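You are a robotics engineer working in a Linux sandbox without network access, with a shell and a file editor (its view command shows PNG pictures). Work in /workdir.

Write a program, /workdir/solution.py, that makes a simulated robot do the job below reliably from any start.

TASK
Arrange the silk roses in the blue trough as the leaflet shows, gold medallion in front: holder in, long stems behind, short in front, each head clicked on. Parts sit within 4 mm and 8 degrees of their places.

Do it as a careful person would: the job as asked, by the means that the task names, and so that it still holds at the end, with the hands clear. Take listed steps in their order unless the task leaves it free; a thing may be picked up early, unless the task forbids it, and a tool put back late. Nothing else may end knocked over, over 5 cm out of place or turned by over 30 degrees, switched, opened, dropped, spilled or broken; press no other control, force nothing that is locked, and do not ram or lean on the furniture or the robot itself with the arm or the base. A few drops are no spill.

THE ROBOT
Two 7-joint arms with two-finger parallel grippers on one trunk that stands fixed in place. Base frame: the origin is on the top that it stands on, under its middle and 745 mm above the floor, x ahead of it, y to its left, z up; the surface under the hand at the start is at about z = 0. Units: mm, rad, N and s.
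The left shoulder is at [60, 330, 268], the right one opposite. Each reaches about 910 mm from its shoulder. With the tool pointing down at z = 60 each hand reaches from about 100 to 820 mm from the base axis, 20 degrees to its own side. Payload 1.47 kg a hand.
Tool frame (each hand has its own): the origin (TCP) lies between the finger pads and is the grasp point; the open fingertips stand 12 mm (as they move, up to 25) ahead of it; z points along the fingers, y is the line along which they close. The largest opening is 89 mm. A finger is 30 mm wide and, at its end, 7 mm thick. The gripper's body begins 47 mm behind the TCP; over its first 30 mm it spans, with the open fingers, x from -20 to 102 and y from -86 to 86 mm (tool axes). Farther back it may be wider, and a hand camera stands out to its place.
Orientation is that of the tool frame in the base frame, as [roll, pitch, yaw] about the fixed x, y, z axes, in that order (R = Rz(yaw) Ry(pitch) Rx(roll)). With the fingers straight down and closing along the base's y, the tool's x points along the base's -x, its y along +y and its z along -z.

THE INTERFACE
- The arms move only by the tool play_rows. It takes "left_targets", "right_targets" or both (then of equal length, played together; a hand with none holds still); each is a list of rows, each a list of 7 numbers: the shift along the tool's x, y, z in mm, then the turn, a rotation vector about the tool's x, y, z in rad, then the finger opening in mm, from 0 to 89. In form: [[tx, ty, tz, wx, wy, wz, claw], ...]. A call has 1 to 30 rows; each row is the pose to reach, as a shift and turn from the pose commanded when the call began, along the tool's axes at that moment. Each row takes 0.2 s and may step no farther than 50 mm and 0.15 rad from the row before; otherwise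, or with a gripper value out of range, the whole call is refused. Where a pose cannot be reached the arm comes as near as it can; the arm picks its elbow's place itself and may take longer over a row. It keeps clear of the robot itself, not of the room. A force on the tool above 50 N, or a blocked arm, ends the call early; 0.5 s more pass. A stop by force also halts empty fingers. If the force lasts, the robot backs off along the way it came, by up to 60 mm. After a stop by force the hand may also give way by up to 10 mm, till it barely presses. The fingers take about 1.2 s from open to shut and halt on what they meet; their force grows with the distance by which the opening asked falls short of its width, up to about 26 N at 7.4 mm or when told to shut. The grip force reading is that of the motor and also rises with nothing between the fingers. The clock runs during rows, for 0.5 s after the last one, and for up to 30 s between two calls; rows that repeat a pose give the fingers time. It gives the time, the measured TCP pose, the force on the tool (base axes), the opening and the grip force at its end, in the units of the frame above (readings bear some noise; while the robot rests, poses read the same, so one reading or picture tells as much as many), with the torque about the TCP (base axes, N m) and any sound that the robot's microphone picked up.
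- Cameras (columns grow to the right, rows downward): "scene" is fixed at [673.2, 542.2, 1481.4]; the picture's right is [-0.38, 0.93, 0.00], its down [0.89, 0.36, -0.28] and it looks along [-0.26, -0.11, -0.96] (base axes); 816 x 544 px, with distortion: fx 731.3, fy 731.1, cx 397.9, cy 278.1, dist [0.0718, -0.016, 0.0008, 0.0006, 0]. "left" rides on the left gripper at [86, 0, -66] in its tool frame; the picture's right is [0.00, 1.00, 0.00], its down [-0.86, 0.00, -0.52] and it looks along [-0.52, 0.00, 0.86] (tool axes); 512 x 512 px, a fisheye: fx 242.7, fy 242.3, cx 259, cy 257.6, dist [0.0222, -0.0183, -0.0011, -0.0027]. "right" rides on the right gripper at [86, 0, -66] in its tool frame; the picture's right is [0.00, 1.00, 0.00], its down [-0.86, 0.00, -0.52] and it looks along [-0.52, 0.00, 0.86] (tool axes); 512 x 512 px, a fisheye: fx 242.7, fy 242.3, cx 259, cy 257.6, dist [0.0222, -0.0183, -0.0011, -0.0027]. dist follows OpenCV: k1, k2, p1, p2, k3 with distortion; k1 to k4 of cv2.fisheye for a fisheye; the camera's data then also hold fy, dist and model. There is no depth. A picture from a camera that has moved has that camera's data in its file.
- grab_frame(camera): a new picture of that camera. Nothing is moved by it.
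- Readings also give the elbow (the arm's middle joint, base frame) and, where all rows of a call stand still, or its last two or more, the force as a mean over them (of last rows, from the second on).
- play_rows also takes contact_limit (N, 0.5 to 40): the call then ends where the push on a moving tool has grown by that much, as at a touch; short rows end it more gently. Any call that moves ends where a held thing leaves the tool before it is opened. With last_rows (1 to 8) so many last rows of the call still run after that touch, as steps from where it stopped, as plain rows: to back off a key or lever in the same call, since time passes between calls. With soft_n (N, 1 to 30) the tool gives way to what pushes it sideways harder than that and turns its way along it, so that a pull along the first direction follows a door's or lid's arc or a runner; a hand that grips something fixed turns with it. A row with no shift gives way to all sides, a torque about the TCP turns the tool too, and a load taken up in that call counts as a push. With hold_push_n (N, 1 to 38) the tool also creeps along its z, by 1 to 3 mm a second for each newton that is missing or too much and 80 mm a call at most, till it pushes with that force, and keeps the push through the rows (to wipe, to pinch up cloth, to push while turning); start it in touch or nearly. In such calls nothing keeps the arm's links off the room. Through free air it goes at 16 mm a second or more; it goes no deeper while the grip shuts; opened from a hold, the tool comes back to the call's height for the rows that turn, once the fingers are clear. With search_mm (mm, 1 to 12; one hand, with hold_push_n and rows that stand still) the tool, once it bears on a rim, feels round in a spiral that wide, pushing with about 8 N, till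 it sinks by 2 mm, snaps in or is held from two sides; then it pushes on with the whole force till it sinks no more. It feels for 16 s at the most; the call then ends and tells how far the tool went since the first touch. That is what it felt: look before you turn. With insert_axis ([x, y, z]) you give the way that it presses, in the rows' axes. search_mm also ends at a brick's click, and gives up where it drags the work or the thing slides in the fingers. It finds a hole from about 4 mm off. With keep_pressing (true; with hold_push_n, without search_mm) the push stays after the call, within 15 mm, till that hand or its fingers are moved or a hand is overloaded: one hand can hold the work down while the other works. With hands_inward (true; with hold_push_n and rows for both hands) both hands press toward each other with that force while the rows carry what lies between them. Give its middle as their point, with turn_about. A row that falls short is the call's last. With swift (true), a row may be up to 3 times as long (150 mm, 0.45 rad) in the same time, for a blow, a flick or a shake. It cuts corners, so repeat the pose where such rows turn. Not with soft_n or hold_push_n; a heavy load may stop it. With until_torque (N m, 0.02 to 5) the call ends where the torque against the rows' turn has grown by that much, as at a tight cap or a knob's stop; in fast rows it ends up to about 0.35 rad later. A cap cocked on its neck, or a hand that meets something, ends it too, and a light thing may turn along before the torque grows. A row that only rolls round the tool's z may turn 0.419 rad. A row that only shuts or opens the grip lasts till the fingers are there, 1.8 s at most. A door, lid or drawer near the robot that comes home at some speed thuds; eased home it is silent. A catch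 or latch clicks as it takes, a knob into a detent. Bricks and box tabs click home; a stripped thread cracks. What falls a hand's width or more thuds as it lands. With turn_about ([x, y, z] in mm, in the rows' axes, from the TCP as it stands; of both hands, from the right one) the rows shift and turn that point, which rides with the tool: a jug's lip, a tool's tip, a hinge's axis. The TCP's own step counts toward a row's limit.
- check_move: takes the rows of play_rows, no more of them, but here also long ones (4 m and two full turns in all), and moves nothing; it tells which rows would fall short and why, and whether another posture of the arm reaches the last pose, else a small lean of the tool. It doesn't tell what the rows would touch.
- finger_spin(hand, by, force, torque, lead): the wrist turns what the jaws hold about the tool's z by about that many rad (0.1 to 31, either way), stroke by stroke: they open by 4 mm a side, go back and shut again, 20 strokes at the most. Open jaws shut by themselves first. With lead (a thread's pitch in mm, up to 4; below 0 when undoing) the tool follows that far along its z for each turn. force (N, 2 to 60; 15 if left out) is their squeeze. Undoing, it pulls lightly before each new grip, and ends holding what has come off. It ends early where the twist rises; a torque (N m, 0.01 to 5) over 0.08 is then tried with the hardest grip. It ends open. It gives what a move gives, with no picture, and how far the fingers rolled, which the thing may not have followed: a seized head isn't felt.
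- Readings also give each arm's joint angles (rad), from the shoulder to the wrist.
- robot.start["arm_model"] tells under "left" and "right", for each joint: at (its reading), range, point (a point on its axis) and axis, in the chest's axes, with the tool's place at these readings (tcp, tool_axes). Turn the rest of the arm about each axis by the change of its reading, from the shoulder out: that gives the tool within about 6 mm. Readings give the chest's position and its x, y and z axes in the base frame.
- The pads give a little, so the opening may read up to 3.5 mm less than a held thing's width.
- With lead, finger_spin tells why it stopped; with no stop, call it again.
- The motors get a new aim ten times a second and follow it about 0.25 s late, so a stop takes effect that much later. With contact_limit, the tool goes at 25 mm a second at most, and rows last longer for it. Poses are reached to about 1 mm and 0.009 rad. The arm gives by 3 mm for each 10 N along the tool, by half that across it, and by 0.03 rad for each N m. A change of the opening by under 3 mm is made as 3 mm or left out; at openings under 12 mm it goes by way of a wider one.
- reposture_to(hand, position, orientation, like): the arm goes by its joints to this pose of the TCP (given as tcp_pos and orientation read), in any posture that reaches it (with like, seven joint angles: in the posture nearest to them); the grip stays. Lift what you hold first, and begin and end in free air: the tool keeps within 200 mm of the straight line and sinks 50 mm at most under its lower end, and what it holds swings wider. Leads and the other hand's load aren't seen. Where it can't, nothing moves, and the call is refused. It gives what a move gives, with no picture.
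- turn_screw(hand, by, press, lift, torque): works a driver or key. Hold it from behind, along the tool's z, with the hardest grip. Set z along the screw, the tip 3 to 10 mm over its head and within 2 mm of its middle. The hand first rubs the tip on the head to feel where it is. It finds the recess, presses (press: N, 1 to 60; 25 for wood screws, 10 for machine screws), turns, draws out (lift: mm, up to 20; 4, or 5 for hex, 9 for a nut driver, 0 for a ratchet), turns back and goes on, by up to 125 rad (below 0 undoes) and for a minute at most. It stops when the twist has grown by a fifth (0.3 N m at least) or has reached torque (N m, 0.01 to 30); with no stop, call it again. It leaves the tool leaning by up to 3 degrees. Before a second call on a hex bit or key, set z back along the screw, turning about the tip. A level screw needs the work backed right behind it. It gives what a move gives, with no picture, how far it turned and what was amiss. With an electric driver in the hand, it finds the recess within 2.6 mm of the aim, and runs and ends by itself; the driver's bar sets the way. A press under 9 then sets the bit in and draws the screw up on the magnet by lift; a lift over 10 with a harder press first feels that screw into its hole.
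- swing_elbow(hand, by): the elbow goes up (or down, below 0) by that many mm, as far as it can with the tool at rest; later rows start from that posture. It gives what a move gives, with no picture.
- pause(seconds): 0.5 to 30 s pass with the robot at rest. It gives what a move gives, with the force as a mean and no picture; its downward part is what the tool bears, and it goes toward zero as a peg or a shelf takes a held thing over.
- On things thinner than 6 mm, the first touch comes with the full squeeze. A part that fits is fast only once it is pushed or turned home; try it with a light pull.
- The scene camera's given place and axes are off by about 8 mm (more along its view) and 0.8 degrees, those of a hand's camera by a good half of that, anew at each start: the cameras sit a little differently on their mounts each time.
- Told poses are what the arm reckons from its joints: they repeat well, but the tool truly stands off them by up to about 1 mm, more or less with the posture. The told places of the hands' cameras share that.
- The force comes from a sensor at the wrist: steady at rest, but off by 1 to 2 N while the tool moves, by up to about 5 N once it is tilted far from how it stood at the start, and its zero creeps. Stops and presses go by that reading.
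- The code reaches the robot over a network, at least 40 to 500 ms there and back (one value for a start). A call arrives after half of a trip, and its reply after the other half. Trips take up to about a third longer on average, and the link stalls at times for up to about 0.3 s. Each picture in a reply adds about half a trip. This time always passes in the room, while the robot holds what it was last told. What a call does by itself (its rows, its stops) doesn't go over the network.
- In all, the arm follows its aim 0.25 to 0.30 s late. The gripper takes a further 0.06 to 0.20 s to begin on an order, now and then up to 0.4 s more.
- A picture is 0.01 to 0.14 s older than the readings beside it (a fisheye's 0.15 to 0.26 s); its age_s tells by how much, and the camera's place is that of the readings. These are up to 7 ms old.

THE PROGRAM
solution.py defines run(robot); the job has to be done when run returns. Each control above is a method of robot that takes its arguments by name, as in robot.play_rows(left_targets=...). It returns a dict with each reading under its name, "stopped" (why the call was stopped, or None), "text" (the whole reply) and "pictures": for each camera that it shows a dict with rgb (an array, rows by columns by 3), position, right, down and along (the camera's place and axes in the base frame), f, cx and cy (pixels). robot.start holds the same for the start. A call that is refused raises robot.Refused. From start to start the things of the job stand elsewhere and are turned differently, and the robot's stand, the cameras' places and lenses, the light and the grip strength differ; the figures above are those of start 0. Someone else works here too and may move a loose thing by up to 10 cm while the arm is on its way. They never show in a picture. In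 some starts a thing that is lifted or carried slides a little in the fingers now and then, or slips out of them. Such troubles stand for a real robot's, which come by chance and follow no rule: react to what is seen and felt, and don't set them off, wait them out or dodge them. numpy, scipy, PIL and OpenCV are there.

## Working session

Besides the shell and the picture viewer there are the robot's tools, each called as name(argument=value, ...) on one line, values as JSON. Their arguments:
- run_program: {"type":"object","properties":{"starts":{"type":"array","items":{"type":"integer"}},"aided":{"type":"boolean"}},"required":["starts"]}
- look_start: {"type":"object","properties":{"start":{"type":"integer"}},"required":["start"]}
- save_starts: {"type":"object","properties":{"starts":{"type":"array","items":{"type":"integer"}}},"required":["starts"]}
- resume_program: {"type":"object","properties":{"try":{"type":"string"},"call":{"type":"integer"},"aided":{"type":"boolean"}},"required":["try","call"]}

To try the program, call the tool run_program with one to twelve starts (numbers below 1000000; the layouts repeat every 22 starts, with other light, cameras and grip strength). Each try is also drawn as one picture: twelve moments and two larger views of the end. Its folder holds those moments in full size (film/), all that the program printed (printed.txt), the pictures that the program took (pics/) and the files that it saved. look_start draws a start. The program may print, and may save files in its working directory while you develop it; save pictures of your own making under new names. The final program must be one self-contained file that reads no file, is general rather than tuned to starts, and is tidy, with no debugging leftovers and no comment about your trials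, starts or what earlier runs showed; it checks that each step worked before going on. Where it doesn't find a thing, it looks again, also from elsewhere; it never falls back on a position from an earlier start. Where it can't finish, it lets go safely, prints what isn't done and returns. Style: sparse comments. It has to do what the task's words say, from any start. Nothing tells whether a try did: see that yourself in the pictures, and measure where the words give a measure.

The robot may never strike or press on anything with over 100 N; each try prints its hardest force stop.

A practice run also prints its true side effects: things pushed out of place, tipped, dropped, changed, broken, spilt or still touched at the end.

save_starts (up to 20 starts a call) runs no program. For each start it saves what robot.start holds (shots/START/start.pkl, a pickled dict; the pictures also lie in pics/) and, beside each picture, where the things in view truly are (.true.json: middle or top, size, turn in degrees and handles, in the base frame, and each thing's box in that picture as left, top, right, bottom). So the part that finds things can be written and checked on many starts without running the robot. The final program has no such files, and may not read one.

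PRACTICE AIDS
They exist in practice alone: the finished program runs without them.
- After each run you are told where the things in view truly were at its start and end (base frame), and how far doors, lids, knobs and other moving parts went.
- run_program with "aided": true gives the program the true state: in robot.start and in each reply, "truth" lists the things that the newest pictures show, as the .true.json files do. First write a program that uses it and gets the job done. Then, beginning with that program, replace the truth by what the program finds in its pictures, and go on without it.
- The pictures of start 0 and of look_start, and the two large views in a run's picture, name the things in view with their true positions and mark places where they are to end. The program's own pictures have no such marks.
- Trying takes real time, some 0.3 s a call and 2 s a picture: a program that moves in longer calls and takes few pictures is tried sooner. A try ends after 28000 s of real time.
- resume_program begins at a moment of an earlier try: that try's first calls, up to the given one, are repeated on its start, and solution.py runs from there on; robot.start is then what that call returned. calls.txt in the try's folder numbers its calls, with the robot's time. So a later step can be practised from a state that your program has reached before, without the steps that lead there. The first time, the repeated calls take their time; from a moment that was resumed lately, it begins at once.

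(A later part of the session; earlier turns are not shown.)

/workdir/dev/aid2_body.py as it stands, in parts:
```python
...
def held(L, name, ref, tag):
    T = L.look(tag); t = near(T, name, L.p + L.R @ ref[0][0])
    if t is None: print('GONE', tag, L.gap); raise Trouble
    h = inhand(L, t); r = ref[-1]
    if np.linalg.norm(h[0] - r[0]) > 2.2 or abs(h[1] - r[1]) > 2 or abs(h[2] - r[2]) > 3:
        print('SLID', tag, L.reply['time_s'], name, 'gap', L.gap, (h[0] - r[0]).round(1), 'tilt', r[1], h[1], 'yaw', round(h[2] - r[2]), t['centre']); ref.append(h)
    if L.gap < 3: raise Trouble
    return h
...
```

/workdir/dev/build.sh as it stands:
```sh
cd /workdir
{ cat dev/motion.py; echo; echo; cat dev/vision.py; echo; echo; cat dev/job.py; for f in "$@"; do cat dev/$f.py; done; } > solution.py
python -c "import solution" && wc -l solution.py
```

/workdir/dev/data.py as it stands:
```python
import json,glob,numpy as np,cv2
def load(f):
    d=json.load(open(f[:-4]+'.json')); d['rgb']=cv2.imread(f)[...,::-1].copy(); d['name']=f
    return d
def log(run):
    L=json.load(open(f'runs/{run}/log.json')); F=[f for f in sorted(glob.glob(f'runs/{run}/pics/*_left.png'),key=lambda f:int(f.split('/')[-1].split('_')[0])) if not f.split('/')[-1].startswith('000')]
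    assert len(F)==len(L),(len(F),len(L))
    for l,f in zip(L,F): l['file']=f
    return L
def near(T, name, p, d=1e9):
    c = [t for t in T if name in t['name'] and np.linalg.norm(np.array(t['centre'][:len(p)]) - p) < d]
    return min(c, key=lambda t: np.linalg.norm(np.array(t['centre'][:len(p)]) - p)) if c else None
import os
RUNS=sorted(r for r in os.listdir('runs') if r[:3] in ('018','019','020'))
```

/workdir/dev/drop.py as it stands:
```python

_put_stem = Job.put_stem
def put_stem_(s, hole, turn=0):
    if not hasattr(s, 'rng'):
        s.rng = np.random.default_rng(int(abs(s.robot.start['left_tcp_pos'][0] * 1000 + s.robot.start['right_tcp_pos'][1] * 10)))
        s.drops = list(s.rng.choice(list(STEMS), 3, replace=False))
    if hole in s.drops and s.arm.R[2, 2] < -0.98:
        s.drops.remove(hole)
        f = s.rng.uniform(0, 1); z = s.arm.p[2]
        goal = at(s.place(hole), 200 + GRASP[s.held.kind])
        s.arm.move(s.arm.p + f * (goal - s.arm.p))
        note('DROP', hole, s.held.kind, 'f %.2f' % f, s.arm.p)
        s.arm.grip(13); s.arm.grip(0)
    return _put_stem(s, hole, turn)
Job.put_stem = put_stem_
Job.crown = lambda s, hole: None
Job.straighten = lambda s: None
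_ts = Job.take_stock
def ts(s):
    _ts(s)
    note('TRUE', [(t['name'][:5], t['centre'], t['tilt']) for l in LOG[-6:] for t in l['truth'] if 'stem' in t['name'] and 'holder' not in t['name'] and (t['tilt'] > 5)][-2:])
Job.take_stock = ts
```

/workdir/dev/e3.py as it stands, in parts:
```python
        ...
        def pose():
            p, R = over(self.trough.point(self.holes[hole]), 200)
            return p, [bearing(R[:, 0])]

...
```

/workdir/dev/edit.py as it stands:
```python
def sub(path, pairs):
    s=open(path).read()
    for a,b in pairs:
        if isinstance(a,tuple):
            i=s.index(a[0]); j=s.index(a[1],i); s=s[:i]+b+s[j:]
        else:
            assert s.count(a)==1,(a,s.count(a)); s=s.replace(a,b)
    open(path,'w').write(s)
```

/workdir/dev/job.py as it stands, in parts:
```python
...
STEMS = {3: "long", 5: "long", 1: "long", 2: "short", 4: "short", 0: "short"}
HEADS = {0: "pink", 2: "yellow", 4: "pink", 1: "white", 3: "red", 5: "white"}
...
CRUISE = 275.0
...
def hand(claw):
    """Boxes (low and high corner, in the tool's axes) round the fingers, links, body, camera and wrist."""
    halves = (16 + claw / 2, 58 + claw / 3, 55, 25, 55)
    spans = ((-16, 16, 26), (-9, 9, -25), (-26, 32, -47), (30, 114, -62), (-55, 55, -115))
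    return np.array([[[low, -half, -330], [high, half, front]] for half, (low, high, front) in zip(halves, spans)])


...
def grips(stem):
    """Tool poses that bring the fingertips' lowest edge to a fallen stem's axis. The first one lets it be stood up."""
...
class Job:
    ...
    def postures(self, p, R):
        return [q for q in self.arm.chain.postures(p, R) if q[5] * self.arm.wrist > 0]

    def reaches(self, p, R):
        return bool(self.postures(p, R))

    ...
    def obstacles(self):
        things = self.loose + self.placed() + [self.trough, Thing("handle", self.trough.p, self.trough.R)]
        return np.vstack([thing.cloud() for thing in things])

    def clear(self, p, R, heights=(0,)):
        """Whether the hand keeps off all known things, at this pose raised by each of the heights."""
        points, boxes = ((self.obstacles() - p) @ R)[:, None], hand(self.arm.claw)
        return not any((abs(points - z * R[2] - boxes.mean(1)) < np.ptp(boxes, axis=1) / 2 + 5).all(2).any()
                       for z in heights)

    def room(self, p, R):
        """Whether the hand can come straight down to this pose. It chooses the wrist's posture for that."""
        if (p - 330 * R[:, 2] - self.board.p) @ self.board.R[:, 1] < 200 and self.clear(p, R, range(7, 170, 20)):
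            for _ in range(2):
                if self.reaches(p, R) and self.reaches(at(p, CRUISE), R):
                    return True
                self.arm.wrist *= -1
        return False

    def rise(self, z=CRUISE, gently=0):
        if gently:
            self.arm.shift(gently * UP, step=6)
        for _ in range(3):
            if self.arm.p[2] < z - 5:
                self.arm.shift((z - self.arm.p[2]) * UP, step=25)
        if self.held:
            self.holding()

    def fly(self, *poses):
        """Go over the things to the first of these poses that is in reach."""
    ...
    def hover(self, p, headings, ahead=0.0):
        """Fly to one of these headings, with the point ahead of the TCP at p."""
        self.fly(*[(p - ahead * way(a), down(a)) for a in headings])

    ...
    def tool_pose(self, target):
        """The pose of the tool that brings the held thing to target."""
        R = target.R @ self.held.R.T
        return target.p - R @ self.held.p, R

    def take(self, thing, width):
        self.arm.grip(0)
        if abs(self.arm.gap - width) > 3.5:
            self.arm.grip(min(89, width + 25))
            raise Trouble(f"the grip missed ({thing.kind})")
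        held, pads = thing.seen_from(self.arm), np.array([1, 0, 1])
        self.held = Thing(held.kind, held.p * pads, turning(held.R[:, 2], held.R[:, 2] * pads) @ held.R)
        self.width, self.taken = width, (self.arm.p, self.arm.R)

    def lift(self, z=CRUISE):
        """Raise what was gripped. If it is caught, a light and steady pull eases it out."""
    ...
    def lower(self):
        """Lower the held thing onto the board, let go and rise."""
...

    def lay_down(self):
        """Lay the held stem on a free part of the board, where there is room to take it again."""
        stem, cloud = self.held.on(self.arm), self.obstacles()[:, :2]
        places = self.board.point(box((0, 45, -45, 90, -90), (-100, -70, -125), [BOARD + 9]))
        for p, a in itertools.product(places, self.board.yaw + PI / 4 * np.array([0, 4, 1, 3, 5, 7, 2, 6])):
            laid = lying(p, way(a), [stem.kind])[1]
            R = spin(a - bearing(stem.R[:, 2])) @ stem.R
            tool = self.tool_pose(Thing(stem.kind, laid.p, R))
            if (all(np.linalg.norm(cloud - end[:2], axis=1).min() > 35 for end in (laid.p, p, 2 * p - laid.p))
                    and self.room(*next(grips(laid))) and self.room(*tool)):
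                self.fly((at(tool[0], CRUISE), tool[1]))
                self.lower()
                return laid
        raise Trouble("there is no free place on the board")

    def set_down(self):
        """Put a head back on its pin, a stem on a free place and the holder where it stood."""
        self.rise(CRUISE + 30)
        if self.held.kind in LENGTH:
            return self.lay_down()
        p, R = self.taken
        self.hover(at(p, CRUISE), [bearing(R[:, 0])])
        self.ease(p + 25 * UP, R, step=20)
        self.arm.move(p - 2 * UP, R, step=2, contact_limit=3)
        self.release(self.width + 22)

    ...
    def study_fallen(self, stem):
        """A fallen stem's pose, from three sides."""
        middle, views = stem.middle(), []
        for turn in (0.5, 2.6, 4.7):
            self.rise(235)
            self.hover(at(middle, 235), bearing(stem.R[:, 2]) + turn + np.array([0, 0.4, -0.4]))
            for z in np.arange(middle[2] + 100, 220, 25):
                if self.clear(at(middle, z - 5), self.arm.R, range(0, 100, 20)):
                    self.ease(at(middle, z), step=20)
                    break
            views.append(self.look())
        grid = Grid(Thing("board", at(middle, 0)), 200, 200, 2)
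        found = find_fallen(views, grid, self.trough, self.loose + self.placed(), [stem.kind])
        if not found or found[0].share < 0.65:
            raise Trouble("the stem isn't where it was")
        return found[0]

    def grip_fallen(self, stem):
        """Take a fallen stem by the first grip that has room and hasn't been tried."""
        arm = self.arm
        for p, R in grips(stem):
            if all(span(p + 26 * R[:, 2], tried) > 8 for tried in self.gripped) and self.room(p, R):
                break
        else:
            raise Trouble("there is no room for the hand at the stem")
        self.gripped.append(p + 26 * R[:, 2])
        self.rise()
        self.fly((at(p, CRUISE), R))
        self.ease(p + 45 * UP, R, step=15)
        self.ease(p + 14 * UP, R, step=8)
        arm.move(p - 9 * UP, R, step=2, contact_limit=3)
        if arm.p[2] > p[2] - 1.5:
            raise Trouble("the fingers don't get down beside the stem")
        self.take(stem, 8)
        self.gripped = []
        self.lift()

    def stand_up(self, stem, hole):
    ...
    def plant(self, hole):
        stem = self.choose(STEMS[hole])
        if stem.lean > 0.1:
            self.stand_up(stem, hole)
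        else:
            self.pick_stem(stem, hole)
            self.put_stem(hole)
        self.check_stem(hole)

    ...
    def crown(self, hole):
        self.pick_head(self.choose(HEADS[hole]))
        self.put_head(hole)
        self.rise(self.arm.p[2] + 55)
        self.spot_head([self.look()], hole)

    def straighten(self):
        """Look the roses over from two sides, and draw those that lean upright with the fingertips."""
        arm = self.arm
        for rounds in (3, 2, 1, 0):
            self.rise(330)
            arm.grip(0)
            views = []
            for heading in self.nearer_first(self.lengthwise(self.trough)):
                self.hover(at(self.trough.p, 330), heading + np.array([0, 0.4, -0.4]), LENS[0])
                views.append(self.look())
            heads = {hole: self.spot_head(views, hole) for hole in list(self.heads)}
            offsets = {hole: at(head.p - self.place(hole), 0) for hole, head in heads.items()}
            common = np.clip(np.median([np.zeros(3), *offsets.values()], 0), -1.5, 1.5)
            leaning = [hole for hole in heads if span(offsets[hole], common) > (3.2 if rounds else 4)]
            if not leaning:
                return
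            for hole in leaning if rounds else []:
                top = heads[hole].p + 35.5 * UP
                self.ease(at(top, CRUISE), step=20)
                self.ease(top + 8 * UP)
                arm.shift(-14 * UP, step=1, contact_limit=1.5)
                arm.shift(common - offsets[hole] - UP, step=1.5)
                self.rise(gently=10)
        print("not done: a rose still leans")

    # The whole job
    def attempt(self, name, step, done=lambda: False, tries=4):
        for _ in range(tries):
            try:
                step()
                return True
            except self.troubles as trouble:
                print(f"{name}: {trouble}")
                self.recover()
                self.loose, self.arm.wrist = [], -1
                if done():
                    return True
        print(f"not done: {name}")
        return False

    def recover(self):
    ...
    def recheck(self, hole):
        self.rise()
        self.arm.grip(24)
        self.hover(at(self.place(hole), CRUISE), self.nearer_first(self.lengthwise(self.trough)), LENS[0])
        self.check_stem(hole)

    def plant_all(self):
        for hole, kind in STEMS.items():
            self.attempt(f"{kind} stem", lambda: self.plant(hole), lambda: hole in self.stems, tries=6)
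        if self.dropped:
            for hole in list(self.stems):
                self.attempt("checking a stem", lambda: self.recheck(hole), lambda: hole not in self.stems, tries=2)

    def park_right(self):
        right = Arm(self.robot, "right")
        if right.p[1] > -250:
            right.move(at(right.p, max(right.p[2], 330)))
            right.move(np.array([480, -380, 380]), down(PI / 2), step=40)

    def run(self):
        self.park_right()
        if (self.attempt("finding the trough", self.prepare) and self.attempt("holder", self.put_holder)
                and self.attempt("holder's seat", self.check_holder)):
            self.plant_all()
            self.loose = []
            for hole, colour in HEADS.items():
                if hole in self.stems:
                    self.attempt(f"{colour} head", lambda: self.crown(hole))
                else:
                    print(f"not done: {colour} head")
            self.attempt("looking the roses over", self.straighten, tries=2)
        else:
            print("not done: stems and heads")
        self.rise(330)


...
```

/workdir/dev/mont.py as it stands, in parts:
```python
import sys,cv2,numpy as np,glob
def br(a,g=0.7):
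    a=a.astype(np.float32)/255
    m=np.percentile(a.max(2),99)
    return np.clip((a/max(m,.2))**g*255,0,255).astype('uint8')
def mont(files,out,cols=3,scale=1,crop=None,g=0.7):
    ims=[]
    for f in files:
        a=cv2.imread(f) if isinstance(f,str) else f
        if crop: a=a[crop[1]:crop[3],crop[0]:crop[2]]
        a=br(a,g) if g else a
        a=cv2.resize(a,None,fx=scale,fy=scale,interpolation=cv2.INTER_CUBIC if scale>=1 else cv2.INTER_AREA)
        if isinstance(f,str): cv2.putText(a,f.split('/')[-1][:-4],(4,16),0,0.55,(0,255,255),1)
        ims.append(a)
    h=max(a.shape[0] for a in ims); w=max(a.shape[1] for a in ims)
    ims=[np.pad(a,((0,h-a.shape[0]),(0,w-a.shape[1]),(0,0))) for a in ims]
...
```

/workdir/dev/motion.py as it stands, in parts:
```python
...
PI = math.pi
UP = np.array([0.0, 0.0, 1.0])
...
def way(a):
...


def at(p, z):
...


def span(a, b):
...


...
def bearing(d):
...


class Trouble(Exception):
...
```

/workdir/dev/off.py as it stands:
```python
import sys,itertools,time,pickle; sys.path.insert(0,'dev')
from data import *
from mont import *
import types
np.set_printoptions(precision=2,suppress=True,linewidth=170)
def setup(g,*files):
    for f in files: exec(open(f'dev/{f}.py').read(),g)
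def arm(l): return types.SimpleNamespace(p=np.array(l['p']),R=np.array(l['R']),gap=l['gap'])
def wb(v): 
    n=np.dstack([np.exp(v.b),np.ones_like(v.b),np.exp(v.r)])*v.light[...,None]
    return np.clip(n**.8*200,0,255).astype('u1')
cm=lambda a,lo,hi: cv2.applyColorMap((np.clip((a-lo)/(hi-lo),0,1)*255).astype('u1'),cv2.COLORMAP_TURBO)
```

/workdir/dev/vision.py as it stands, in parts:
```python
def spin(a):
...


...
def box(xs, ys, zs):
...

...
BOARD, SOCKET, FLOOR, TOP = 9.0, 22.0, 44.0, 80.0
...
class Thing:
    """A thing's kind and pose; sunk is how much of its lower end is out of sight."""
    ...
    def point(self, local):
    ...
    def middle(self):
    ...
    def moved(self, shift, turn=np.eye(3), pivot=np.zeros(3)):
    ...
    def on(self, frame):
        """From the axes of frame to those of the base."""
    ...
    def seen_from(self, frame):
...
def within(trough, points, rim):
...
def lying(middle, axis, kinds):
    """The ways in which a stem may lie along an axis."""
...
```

```bash
cd /workdir && cat > dev/y2.py <<'EOF'
from off import *
setup(globals(),'motion','vision','job')
def scene(run,t,start):
    L=log(run); l0=[l for l in L if l['t']<=t]; T={}
    st=pickle.load(open(f'shots/{start}/start.pkl','rb'))
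    job=Job(types.SimpleNamespace(start=st,Refused=KeyError))
    T=[]
    for l in l0[::-1]:
        if l['tag'].startswith('survey<take'): T+=[u for u in l['truth'] if u not in T]
        elif T: break
    g=lambda k:[t for t in T if k in t['name']]
    job.trough=Thing('trough',at(g('trough')[0]['centre'],0),spin(np.radians(g('trough')[0]['yaw']))); b=g('board')[0]
    board=Thing('b',at(b['centre'],0),spin(np.radians(b['yaw'])))
    job.board=board.moved(0,spin(PI*(board.R[:,1]@(board.p-job.arm.chain.shoulder)>0)),board.p); job.arm.chain.ahead=-job.board.R[:,1]
    job.stems={n:Thing(k,p,np.array(R),36).seen_from(job.trough) for n,(k,p,R) in enumerate(l0[-1]['placed'])}
    job.loose=[Thing('red',at(u['centre'],52)) for u in g('silk')]+[Thing(u['name'].split()[0],at(u['centre'],9),spin(np.radians(u['yaw'])),22) for u in g('rose stem') if u['tilt']<3 and u['centre'][2]<80]
    job.arm.claw=16; job.arm.wrist=-1
    return job
def stem_at(kind,mid,b,lean):
    z=math.sin(math.radians(lean))*way(math.radians(b))+math.cos(math.radians(lean))*UP
    return lying(np.array(mid,float),z,[kind])[1]
def why(job,p,R):
    return dict(wall=round((p-330*R[:,2]-job.board.p)@job.board.R[:,1]),clear=job.clear(p,R,range(7,170,20)),lo=[np.sign(q[5]) for q in job.arm.chain.postures(p,R)],hi=[np.sign(q[5]) for q in job.arm.chain.postures(at(p,CRUISE),R)])
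if __name__=='__main__':
    job=scene('042_start11',520,11)
    for s in (stem_at('long',[424.1,250.5,18],90,90),stem_at('long',[425.36,248.56,19.75],88,95)):
        p,R=next(grips(s)); print(p,why(job,p,R))
    job=scene('042_start8',380,8)
    for p,R in grips(stem_at('long',[250.9,442.4,20.4],-89,95)):
        w=why(job,p,R)
        if w['wall']<200 and w['lo'] and w['hi']: 
            points, boxes = ((job.obstacles() - p) @ R)[:, None], hand(16)
            print(p,R[:,2],R[:,0],w,np.any([(abs(points - z * R[2] - boxes.mean(1)) < np.ptp(boxes, axis=1) / 2 + 5).all(2).any(0) for z in range(7,170,20)],0).astype(int))
EOF
python dev/y2.py | head -70
```

```text
[424.1  282.49  45.06] {'wall': -112, 'clear': True, 'lo': [np.float64(1.0), np.float64(1.0)], 'hi': [np.float64(1.0), np.float64(1.0)]}
[426.5  281.24  44.76] {'wall': -124, 'clear': False, 'lo': [np.float64(1.0), np.float64(1.0)], 'hi': [np.float64(1.0), np.float64(1.0)]}
[251.47 409.7   45.41] [-0.01  0.84 -0.54] [-0.01  0.54  0.84] {'wall': 96, 'clear': False, 'lo': [np.float64(-1.0), np.float64(-1.0)], 'hi': [np.float64(-1.0), np.float64(-1.0), np.float64(1.0), np.float64(1.0)]} [1 1 1 1 1]
[251.23 423.48  44.74] [ 0.  0. -1.] [ 0.02 -1.    0.  ] {'wall': 101, 'clear': False, 'lo': [np.float64(-1.0), np.float64(-1.0)], 'hi': [np.float64(-1.0)]} [1 0 0 1 0]
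[251.23 423.48  44.74] [ 0.  0. -1.] [-0.02  1.    0.  ] {'wall': 101, 'clear': False, 'lo': [np.float64(-1.0), np.float64(-1.0)], 'hi': [np.float64(-1.0)]} [1 0 0 0 0]
[250.2  482.24  49.89] [ 0.  0. -1.] [ 0.02 -1.    0.  ] {'wall': 102, 'clear': False, 'lo': [np.float64(-1.0), np.float64(1.0), np.float64(1.0)], 'hi': [np.float64(-1.0), np.float64(1.0), np.float64(1.0)]} [1 0 0 0 0]
[250.2  482.24  49.89] [ 0.  0. -1.] [-0.02  1.    0.  ] {'wall': 102, 'clear': False, 'lo': [np.float64(-1.0), np.float64(1.0), np.float64(1.0)], 'hi': [np.float64(-1.0), np.float64(1.0), np.float64(1.0)]} [1 0 0 0 0]
[251.77 392.6   42.04] [ 0.  0. -1.] [ 0.02 -1.    0.  ] {'wall': 100, 'clear': False, 'lo': [np.float64(-1.0), np.float64(-1.0)], 'hi': [np.float64(-1.0)]} [1 1 1 1 1]
[251.77 392.6   42.04] [ 0.  0. -1.] [-0.02  1.    0.  ] {'wall': 100, 'clear': False, 'lo': [np.float64(-1.0), np.float64(-1.0)], 'hi': [np.float64(-1.0)]} [1 1 1 0 1]
[249.94 497.18  51.19] [ 0.  0. -1.] [ 0.02 -1.    0.  ] {'wall': 102, 'clear': False, 'lo': [np.float64(-1.0), np.float64(1.0), np.float64(1.0)], 'hi': [np.float64(-1.0), np.float64(1.0), np.float64(1.0)]} [1 0 0 0 0]
[249.94 497.18  51.19] [ 0.  0. -1.] [-0.02  1.    0.  ] {'wall': 102, 'clear': False, 'lo': [np.float64(-1.0), np.float64(1.0), np.float64(1.0)], 'hi': [np.float64(-1.0), np.float64(1.0), np.float64(1.0)]} [1 0 0 0 0]
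[251.14 428.65  48.31] [-0.01  0.34 -0.94] [ 0.02 -0.94 -0.34] {'wall': 99, 'clear': False, 'lo': [np.float64(-1.0), np.float64(-1.0)], 'hi': [np.float64(-1.0), np.float64(-1.0)]} [1 0 1 1 1]
[251.14 428.65  48.31] [-0.01  0.34 -0.94] [-0.02  0.94  0.34] {'wall': 99, 'clear': False, 'lo': [np.float64(-1.0), np.float64(-1.0)], 'hi': [np.float64(-1.0), np.float64(-1.0)]} [1 0 0 0 1]
[250.11 487.42  53.45] [-0.01  0.34 -0.94] [ 0.02 -0.94 -0.34] {'wall': 100, 'clear': False, 'lo': [np.float64(-1.0), np.float64(-1.0)], 'hi': [np.float64(-1.0), np.float64(-1.0)]} [1 0 0 1 0]
[250.11 487.42  53.45] [-0.01  0.34 -0.94] [-0.02  0.94  0.34] {'wall': 100, 'clear': False, 'lo': [np.float64(-1.0), np.float64(-1.0)], 'hi': [np.float64(-1.0), np.float64(-1.0)]} [1 0 0 0 0]
[251.68 397.77  45.61] [-0.01  0.34 -0.94] [ 0.02 -0.94 -0.34] {'wall': 98, 'clear': False, 'lo': [np.float64(-1.0), np.float64(-1.0)], 'hi': [np.float64(-1.0), np.float64(-1.0)]} [1 1 1 1 1]
[251.68 397.77  45.61] [-0.01  0.34 -0.94] [-0.02  0.94  0.34] {'wall': 98, 'clear': False, 'lo': [np.float64(-1.0), np.float64(-1.0)], 'hi': [np.float64(-1.0), np.float64(-1.0)]} [1 1 1 0 1]
[249.85 502.36  54.76] [-0.01  0.34 -0.94] [ 0.02 -0.94 -0.34] {'wall': 100, 'clear': False, 'lo': [np.float64(-1.0), np.float64(-1.0), np.float64(1.0), np.float64(1.0)], 'hi': [np.float64(-1.0), np.float64(-1.0)]} [1 0 0 1 0]
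[249.85 502.36  54.76] [-0.01  0.34 -0.94] [-0.02  0.94  0.34] {'wall': 100, 'clear': False, 'lo': [np.float64(-1.0), np.float64(-1.0), np.float64(1.0), np.float64(1.0)], 'hi': [np.float64(-1.0), np.float64(-1.0)]} [1 0 0 0 0]
[251.32 418.3   48.31] [ 0.01 -0.34 -0.94] [ 0.02 -0.94  0.34] {'wall': 103, 'clear': False, 'lo': [np.float64(1.0), np.float64(1.0)], 'hi': [np.float64(1.0), np.float64(1.0)]} [1 0 0 1 0]
[251.32 418.3   48.31] [ 0.01 -0.34 -0.94] [-0.02  0.94 -0.34] {'wall': 103, 'clear': False, 'lo': [np.float64(1.0), np.float64(1.0)], 'hi': [np.float64(1.0), np.float64(1.0)]} [1 0 0 0 0]
[250.29 477.07  53.45] [ 0.01 -0.34 -0.94] [ 0.02 -0.94  0.34] {'wall': 104, 'clear': False, 'lo': [np.float64(1.0), np.float64(1.0)], 'hi': [np.float64(1.0), np.float64(1.0)]} [1 0 0 0 0]
[250.29 477.07  53.45] [ 0.01 -0.34 -0.94] [-0.02  0.94 -0.34] {'wall': 104, 'clear': False, 'lo': [np.float64(1.0), np.float64(1.0)], 'hi': [np.float64(1.0), np.float64(1.0)]} [1 0 0 0 0]
[250.03 492.01  54.76] [ 0.01 -0.34 -0.94] [ 0.02 -0.94  0.34] {'wall': 104, 'clear': False, 'lo': [np.float64(1.0), np.float64(1.0)], 'hi': [np.float64(1.0), np.float64(1.0)]} [1 0 0 0 0]
[250.03 492.01  54.76] [ 0.01 -0.34 -0.94] [-0.02  0.94 -0.34] {'wall': 104, 'clear': False, 'lo': [np.float64(1.0), np.float64(1.0)], 'hi': [np.float64(1.0), np.float64(1.0)]} [1 0 0 0 0]
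[251.32 418.2   48.29] [-0.01  0.64 -0.76] [-0.01  0.76  0.64] {'wall': 97, 'clear': False, 'lo': [np.float64(-1.0), np.float64(-1.0), np.float64(1.0), np.float64(1.0)], 'hi': [np.float64(-1.0), np.float64(-1.0)]} [1 1 1 0 1]
[250.3  476.97  53.44] [-0.01  0.64 -0.76] [-0.01  0.76  0.64] {'wall': 98, 'clear': False, 'lo': [np.float64(-1.0), np.float64(-1.0), np.float64(1.0), np.float64(1.0)], 'hi': [np.float64(-1.0), np.float64(-1.0)]} [1 0 1 0 1]
[251.86 387.32  45.59] [-0.01  0.64 -0.76] [-0.01  0.76  0.64] {'wall': 96, 'clear': False, 'lo': [np.float64(-1.0), np.float64(-1.0), np.float64(1.0), np.float64(1.0)], 'hi': [np.float64(-1.0), np.float64(-1.0)]} [1 1 1 1 1]
[250.04 491.91  54.74] [-0.01  0.64 -0.76] [-0.01  0.76  0.64] {'wall': 98, 'clear': False, 'lo': [np.float64(-1.0), np.float64(-1.0), np.float64(1.0), np.float64(1.0)], 'hi': [np.float64(-1.0), np.float64(-1.0)]} [1 0 0 0 1]
[251.14 428.75  48.29] [ 0.01 -0.64 -0.76] [ 0.01 -0.76  0.64] {'wall': 105, 'clear': False, 'lo': [np.float64(1.0), np.float64(1.0)], 'hi': [np.float64(1.0), np.float64(1.0)]} [1 1 0 0 0]
[250.11 487.52  53.44] [ 0.01 -0.64 -0.76] [ 0.01 -0.76  0.64] {'wall': 106, 'clear': False, 'lo': [np.float64(1.0), np.float64(1.0)], 'hi': [np.float64(1.0), np.float64(1.0)]} [1 0 0 0 0]
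[251.68 397.87  45.59] [ 0.01 -0.64 -0.76] [ 0.01 -0.76  0.64] {'wall': 104, 'clear': False, 'lo': [np.float64(1.0), np.float64(1.0)], 'hi': [np.float64(1.0), np.float64(1.0)]} [1 0 0 0 0]
[249.85 502.46  54.74] [ 0.01 -0.64 -0.76] [ 0.01 -0.76  0.64] {'wall': 106, 'clear': False, 'lo': [np.float64(1.0), np.float64(1.0)], 'hi': [np.float64(1.0), np.float64(1.0)]} [1 0 0 0 0]
[242.98 476.99  52.52] [ 0.24 -0.34 -0.91] [ 0.07  0.94 -0.33] {'wall': 188, 'clear': False, 'lo': [np.float64(1.0), np.float64(1.0)], 'hi': [np.float64(1.0), np.float64(1.0)]} [1 0 0 0 0]
[242.72 491.93  53.83] [ 0.24 -0.34 -0.91] [ 0.07  0.94 -0.33] {'wall': 188, 'clear': False, 'lo': [np.float64(1.0), np.float64(1.0)], 'hi': [np.float64(1.0), np.float64(1.0)]} [1 0 0 0 0]
[244.01 418.07  47.37] [ 0.18  0.65 -0.74] [-0.17  0.76  0.62] {'wall': 167, 'clear': False, 'lo': [np.float64(-1.0), np.float64(-1.0)], 'hi': [np.float64(-1.0), np.float64(-1.0)]} [1 1 1 0 1]
[244.55 387.19  44.67] [ 0.18  0.65 -0.74] [-0.17  0.76  0.62] {'wall': 166, 'clear': False, 'lo': [np.float64(-1.0), np.float64(-1.0)], 'hi': [np.float64(-1.0), np.float64(-1.0)]} [1 1 1 0 1]
[256.64 482.35  49.08] [-0.25 -0.   -0.97] [ 0.02 -1.    0.  ] {'wall': 14, 'clear': False, 'lo': [np.float64(-1.0), np.float64(-1.0), np.float64(1.0), np.float64(1.0)], 'hi': [np.float64(1.0), np.float64(1.0)]} [1 0 0 1 0]
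[256.64 482.35  49.08] [-0.25 -0.   -0.97] [-0.02  1.   -0.  ] {'wall': 14, 'clear': False, 'lo': [np.float64(-1.0), np.float64(-1.0), np.float64(1.0), np.float64(1.0)], 'hi': [np.float64(1.0), np.float64(1.0)]} [1 0 0 0 0]
[256.38 497.29  50.39] [-0.25 -0.   -0.97] [ 0.02 -1.    0.  ] {'wall': 14, 'clear': False, 'lo': [np.float64(-1.0), np.float64(-1.0), np.float64(1.0), np.float64(1.0)], 'hi': [np.float64(1.0), np.float64(1.0)]} [1 0 0 0 0]
[256.38 497.29  50.39] [-0.25 -0.   -0.97] [-0.02  1.   -0.  ] {'wall': 14, 'clear': False, 'lo': [np.float64(-1.0), np.float64(-1.0), np.float64(1.0), np.float64(1.0)], 'hi': [np.float64(1.0), np.float64(1.0)]} [1 0 0 0 0]
[258.45 428.73  47.38] [-0.24  0.34 -0.91] [-0.07 -0.94 -0.33] {'wall': 15, 'clear': False, 'lo': [np.float64(-1.0), np.float64(-1.0), np.float64(1.0), np.float64(1.0)], 'hi': [np.float64(-1.0), np.float64(-1.0)]} [1 0 1 1 1]
[258.45 428.73  47.38] [-0.24  0.34 -0.91] [0.07 0.94 0.33] {'wall': 15, 'clear': False, 'lo': [np.float64(-1.0), np.float64(-1.0), np.float64(1.0), np.float64(1.0)], 'hi': [np.float64(-1.0), np.float64(-1.0)]} [1 0 1 0 1]
[257.42 487.5   52.52] [-0.24  0.34 -0.91] [-0.07 -0.94 -0.33] {'wall': 16, 'clear': False, 'lo': [np.float64(-1.0), np.float64(-1.0), np.float64(1.0), np.float64(1.0)], 'hi': [np.float64(-1.0), np.float64(-1.0)]} [1 0 0 1 0]
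[257.42 487.5   52.52] [-0.24  0.34 -0.91] [0.07 0.94 0.33] {'wall': 16, 'clear': False, 'lo': [np.float64(-1.0), np.float64(-1.0), np.float64(1.0), np.float64(1.0)], 'hi': [np.float64(-1.0), np.float64(-1.0)]} [1 0 0 0 0]
[258.99 397.85  44.67] [-0.24  0.34 -0.91] [-0.07 -0.94 -0.33] {'wall': 14, 'clear': False, 'lo': [np.float64(-1.0), np.float64(-1.0), np.float64(1.0), np.float64(1.0)], 'hi': [np.float64(-1.0), np.float64(-1.0)]} [1 1 1 1 1]
[258.99 397.85  44.67] [-0.24  0.34 -0.91] [0.07 0.94 0.33] {'wall': 14, 'clear': False, 'lo': [np.float64(-1.0), np.float64(-1.0), np.float64(1.0), np.float64(1.0)], 'hi': [np.float64(-1.0), np.float64(-1.0)]} [1 1 1 0 1]
[257.16 502.44  53.83] [-0.24  0.34 -0.91] [-0.07 -0.94 -0.33] {'wall': 16, 'clear': False, 'lo': [np.float64(-1.0), np.float64(-1.0), np.float64(1.0), np.float64(1.0)], 'hi': [np.float64(-1.0), np.float64(-1.0)]} [1 0 0 1 0]
[257.16 502.44  53.83] [-0.24  0.34 -0.91] [0.07 0.94 0.33] {'wall': 16, 'clear': False, 'lo': [np.float64(-1.0), np.float64(-1.0), np.float64(1.0), np.float64(1.0)], 'hi': [np.float64(-1.0), np.float64(-1.0)]} [1 0 0 0 0]
[258.63 418.47  47.38] [-0.23 -0.35 -0.91] [ 0.1  -0.94  0.33] {'wall': 19, 'clear': False, 'lo': [np.float64(1.0), np.float64(1.0)], 'hi': [np.float64(1.0), np.float64(1.0)]} [1 1 0 1 0]
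[258.63 418.47  47.38] [-0.23 -0.35 -0.91] [-0.1   0.94 -0.33] {'wall': 19, 'clear': False, 'lo': [np.float64(1.0), np.float64(1.0)], 'hi': [np.float64(1.0), np.float64(1.0)]} [1 1 0 1 0]
[257.6  477.24  52.52] [-0.23 -0.35 -0.91] [ 0.1  -0.94  0.33] {'wall': 20, 'clear': False, 'lo': [np.float64(1.0), np.float64(1.0)], 'hi': [np.float64(1.0), np.float64(1.0)]} [1 0 0 0 0]
[257.6  477.24  52.52] [-0.23 -0.35 -0.91] [-0.1   0.94 -0.33] {'wall': 20, 'clear': False, 'lo': [np.float64(1.0), np.float64(1.0)], 'hi': [np.float64(1.0), np.float64(1.0)]} [1 0 0 0 0]
[259.17 387.6   44.67] [-0.23 -0.35 -0.91] [ 0.1  -0.94  0.33] {'wall': 18, 'clear': False, 'lo': [np.float64(1.0), np.float64(1.0)], 'hi': [np.float64(1.0), np.float64(1.0)]} [1 1 1 1 0]
[259.17 387.6   44.67] [-0.23 -0.35 -0.91] [-0.1   0.94 -0.33] {'wall': 18, 'clear': False, 'lo': [np.float64(1.0), np.float64(1.0)], 'hi': [np.float64(1.0), np.float64(1.0)]} [1 1 1 0 0]
[257.34 492.18  53.83] [-0.23 -0.35 -0.91] [ 0.1  -0.94  0.33] {'wall': 20, 'clear': False, 'lo': [np.float64(1.0), np.float64(1.0)], 'hi': [np.float64(1.0), np.float64(1.0)]} [1 0 0 0 0]
[257.34 492.18  53.83] [-0.23 -0.35 -0.91] [-0.1   0.94 -0.33] {'wall': 20, 'clear': False, 'lo': [np.float64(1.0), np.float64(1.0)], 'hi': [np.float64(1.0), np.float64(1.0)]} [1 0 0 0 0]
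[258.63 418.33  47.37] [-0.2   0.64 -0.74] [0.15 0.77 0.62] {'wall': 27, 'clear': False, 'lo': [np.float64(-1.0), np.float64(-1.0), np.float64(1.0), np.float64(1.0)], 'hi': [np.float64(-1.0), np.float64(-1.0)]} [1 1 1 0 1]
[257.61 477.09  52.52] [-0.2   0.64 -0.74] [0.15 0.77 0.62] {'wall': 28, 'clear': False, 'lo': [np.float64(-1.0), np.float64(-1.0), np.float64(1.0), np.float64(1.0)], 'hi': [np.float64(-1.0), np.float64(-1.0)]} [1 1 1 0 1]
[259.17 387.45  44.67] [-0.2   0.64 -0.74] [0.15 0.77 0.62] {'wall': 27, 'clear': False, 'lo': [np.float64(-1.0), np.float64(-1.0), np.float64(1.0), np.float64(1.0)], 'hi': [np.float64(-1.0), np.float64(-1.0), np.float64(1.0), np.float64(1.0)]} [1 1 1 1 1]
[257.35 492.03  53.82] [-0.2   0.64 -0.74] [0.15 0.77 0.62] {'wall': 29, 'clear': False, 'lo': [np.float64(-1.0), np.float64(-1.0), np.float64(1.0), np.float64(1.0)], 'hi': [np.float64(-1.0), np.float64(-1.0)]} [1 1 0 0 1]
[258.45 428.88  47.37] [-0.18 -0.65 -0.74] [ 0.17 -0.76  0.62] {'wall': 35, 'clear': False, 'lo': [np.float64(1.0), np.float64(1.0)], 'hi': [np.float64(1.0), np.float64(1.0)]} [1 1 0 0 0]
[257.42 487.65  52.52] [-0.18 -0.65 -0.74] [ 0.17 -0.76  0.62] {'wall': 36, 'clear': False, 'lo': [np.float64(1.0), np.float64(1.0)], 'hi': [np.float64(1.0), np.float64(1.0)]} [1 1 1 0 0]
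[258.99 398.    44.67] [-0.18 -0.65 -0.74] [ 0.17 -0.76  0.62] {'wall': 34, 'clear': False, 'lo': [np.float64(1.0), np.float64(1.0)], 'hi': [np.float64(1.0), np.float64(1.0)]} [1 0 1 1 0]
[257.16 502.59  53.82] [-0.18 -0.65 -0.74] [ 0.17 -0.76  0.62] {'wall': 36, 'clear': False, 'lo': [np.float64(1.0), np.float64(1.0)], 'hi': [np.float64(1.0), np.float64(1.0)]} [1 1 0 0 0]
[262.54 423.67  42.16] [-0.43 -0.01 -0.9 ] [ 0.02 -1.    0.  ] {'wall': -54, 'clear': False, 'lo': [np.float64(-1.0), np.float64(-1.0), np.float64(1.0), np.float64(1.0)], 'hi': [np.float64(1.0), np.float64(1.0)]} [1 1 0 1 0]
[262.54 423.67  42.16] [-0.43 -0.01 -0.9 ] [-0.02  1.   -0.  ] {'wall': -54, 'clear': False, 'lo': [np.float64(-1.0), np.float64(-1.0), np.float64(1.0), np.float64(1.0)], 'hi': [np.float64(1.0), np.float64(1.0)]} [1 1 0 0 0]
[261.51 482.44  47.3 ] [-0.43 -0.01 -0.9 ] [ 0.02 -1.    0.  ] {'wall': -53, 'clear': False, 'lo': [np.float64(-1.0), np.float64(-1.0), np.float64(1.0), np.float64(1.0)], 'hi': [np.float64(-1.0), np.float64(-1.0), np.float64(1.0), np.float64(1.0)]} [1 1 0 0 0]
[261.51 482.44  47.3 ] [-0.43 -0.01 -0.9 ] [-0.02  1.   -0.  ] {'wall': -53, 'clear': False, 'lo': [np.float64(-1.0), np.float64(-1.0), np.float64(1.0), np.float64(1.0)], 'hi': [np.float64(-1.0), np.float64(-1.0), np.float64(1.0), np.float64(1.0)]} [1 1 0 0 0]
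[261.25 497.38  48.61] [-0.43 -0.01 -0.9 ] [ 0.02 -1.    0.  ] {'wall': -53, 'clear': False, 'lo': [np.float64(-1.0), np.float64(-1.0), np.float64(1.0), np.float64(1.0)], 'hi': [np.float64(-1.0), np.float64(-1.0), np.float64(1.0), np.float64(1.0)]} [1 0 0 0 0]Exception ignored on flushing sys.stdout:
BrokenPipeError: [Errno 32] Broken pipe
```

```bash
cd /workdir/dev && cat > y3.py <<'EOF'
from edit import sub
sub('job.py', [
 (('    def clear(self', '    def rise('), '''    def clear(self, p, R, heights=(0,), margin=5):
        """Whether the hand keeps off all known things, at this pose raised by each of the heights."""
        points, boxes = ((self.obstacles() - p) @ R)[:, None], hand(self.arm.claw)
        return not any((abs(points - z * R[2] - boxes.mean(1)) < np.ptp(boxes, axis=1) / 2 + margin).all(2).any()
                       for z in heights)

    def room(self, p, R, margin=5):
        """Whether the hand can come straight down to this pose. It chooses the wrist's posture for that."""
        forearm = (p - 330 * R[:, 2] - self.board.p) @ self.board.R[:, 1]
        if forearm < 205 - margin and self.clear(p, R, range(7, 170, 20), margin):
            for _ in range(2):
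                if self.reaches(p, R) and self.reaches(at(p, CRUISE), R):
                    return True
                self.arm.wrist *= -1
        return False

'''),
 (('    def lay_down(self', '    def set_down('), '''    def lay_down(self):
        """Lay the held stem on another, free part of the board, where there is room to take it again."""
        stem = self.held.on(self.arm)
        taken = np.vstack([self.obstacles(), self.held.on(self.taken).middle()])[:, :2]
        places = self.board.point(box((0, 45, -45, 90, -90), (-100, -70, -125), [BOARD + 9]))
        for p, a in itertools.product(places, self.board.yaw + PI / 4 * np.array([0, 4, 1, 3, 5, 7, 2, 6])):
            laid = lying(p, way(a), [stem.kind])[1]
            tool = self.tool_pose(Thing(stem.kind, laid.p, spin(a - bearing(stem.R[:, 2])) @ stem.R))
            if (all(np.linalg.norm(taken - end[:2], axis=1).min() > 35 for end in (laid.p, p, 2 * p - laid.p))
                    and self.room(*next(grips(laid)), 12) and self.room(*tool)):
                self.fly((at(tool[0], CRUISE), tool[1]))
                self.lower()
                return laid
        raise Trouble("there is no free place on the board")

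'''),
 ('self.width, self.taken = width, (self.arm.p, self.arm.R)', 'self.width, self.taken = width, Thing("tool", self.arm.p, self.arm.R)'),
 ('''        p, R = self.taken
        self.hover(at(p, CRUISE), [bearing(R[:, 0])])
''', '''        p, R = self.taken.p, self.taken.R
        self.hover(at(p, CRUISE), [self.taken.yaw])
'''),
 ('''        middle, views = stem.middle(), []
        for turn in (0.5, 2.6, 4.7):
            self.rise(235)
            self.hover(at(middle, 235), bearing''', '''        middle, views = stem.middle(), []
        above = max(235, middle[2] + 110)
        for turn in (0.5, 2.6, 4.7):
            self.rise(above)
            self.hover(at(middle, above), bearing'''),
 ('''        for p, R in grips(stem):
            if all(span(p + 26 * R[:, 2], tried) > 8 for tried in self.gripped) and self.room(p, R):
''', '''        for margin, (p, R) in itertools.product((5, 0), grips(stem)):
            if all(span(p + 26 * R[:, 2], tried) > 8 for tried in self.gripped) and self.room(p, R, margin):
'''),
 ('''        self.gripped = []
        self.lift()
''', '''        self.gripped = []
        self.lift(CRUISE + 30)
'''),
 ('        if stem.lean > 0.1:\n', '        if stem.lean > 0.1 or within(self.trough, stem.p, 0):\n'),
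 ('''        print(f"not done: {name}")
        return False
''', '''        return False
'''),
 (('    def plant_all(', '    def park_right'), '''    def plant_all(self):
        for tries in (5, 3):
            for hole, kind in STEMS.items():
                if hole not in self.stems:
                    self.attempt(f"{kind} stem", lambda: self.plant(hole), lambda: hole in self.stems, tries)
            for hole in list(self.stems) if self.dropped else []:
                self.attempt("checking a stem", lambda: self.recheck(hole), lambda: hole not in self.stems, 2)
            self.dropped = False

    def crown_all(self):
        self.loose = []
        for hole, colour in HEADS.items():
            if hole in self.stems:
                self.attempt(f"{colour} head", lambda: self.crown(hole))
        if not self.attempt("looking the roses over", self.straighten, tries=2):
            print("not done: the roses may lean")

'''),
 (('            self.plant_all()\n', '        self.rise(330)\n\n\ndef run'), '''            self.plant_all()
            self.crown_all()
        else:
            print("not done: holder")
        for wanted, done, name in ((STEMS, self.stems, "stem"), (HEADS, self.heads, "head")):
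            for hole in sorted(set(wanted) - set(done)):
                print(f"not done: {wanted[hole]} {name} in place {hole}")
'''),
 ('''            if not leaning:
                return
            for hole in leaning if rounds else []:
''', '''            if not leaning:
                return
            for hole in leaning if rounds else []:
'''),
 ('''        print("not done: a rose still leans")
''', '''        raise Trouble("a rose still leans")
'''),
])
sub('drop.py', [("f = s.rng.uniform(0, 1)", "f = s.rng.uniform(0, 0.9)"), ("Job.straighten = lambda s: None", "Job.straighten = lambda s: None\nHEADS_ = HEADS"),])
EOF
python y3.py && cd .. && sed -i '/^HEADS_ = HEADS/d' dev/drop.py && sh dev/build.sh dbg drop && tail -45 dev/job.py
```

```text
1399 solution.py
    def recheck(self, hole):
        self.rise()
        self.arm.grip(24)
        self.hover(at(self.place(hole), CRUISE), self.nearer_first(self.lengthwise(self.trough)), LENS[0])
        self.check_stem(hole)

    def plant_all(self):
        for tries in (5, 3):
            for hole, kind in STEMS.items():
                if hole not in self.stems:
                    self.attempt(f"{kind} stem", lambda: self.plant(hole), lambda: hole in self.stems, tries)
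            for hole in list(self.stems) if self.dropped else []:
                self.attempt("checking a stem", lambda: self.recheck(hole), lambda: hole not in self.stems, 2)
            self.dropped = False

    def crown_all(self):
        self.loose = []
        for hole, colour in HEADS.items():
            if hole in self.stems:
                self.attempt(f"{colour} head", lambda: self.crown(hole))
        if not self.attempt("looking the roses over", self.straighten, tries=2):
            print("not done: the roses may lean")

    def park_right(self):
        right = Arm(self.robot, "right")
        if right.p[1] > -250:
            right.move(at(right.p, max(right.p[2], 330)))
            right.move(np.array([480, -380, 380]), down(PI / 2), step=40)

    def run(self):
        self.park_right()
        if (self.attempt("finding the trough", self.prepare) and self.attempt("holder", self.put_holder)
                and self.attempt("holder's seat", self.check_holder)):
            self.plant_all()
            self.crown_all()
        else:
            print("not done: holder")
        for wanted, done, name in ((STEMS, self.stems, "stem"), (HEADS, self.heads, "head")):
            for hole in sorted(set(wanted) - set(done)):
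                print(f"not done: {wanted[hole]} {name} in place {hole}")
        self.rise(330)


def run(robot):
    Job(robot).run()
```

```bash
cd /workdir && sed -i "s/^Job.crown = .*/Job.crown = lambda s, hole: s.heads.__setitem__(hole, Thing('red', [0, 0, 0]))/" dev/drop.py && sh dev/build.sh dbg drop
```

```text
1399 solution.py
```

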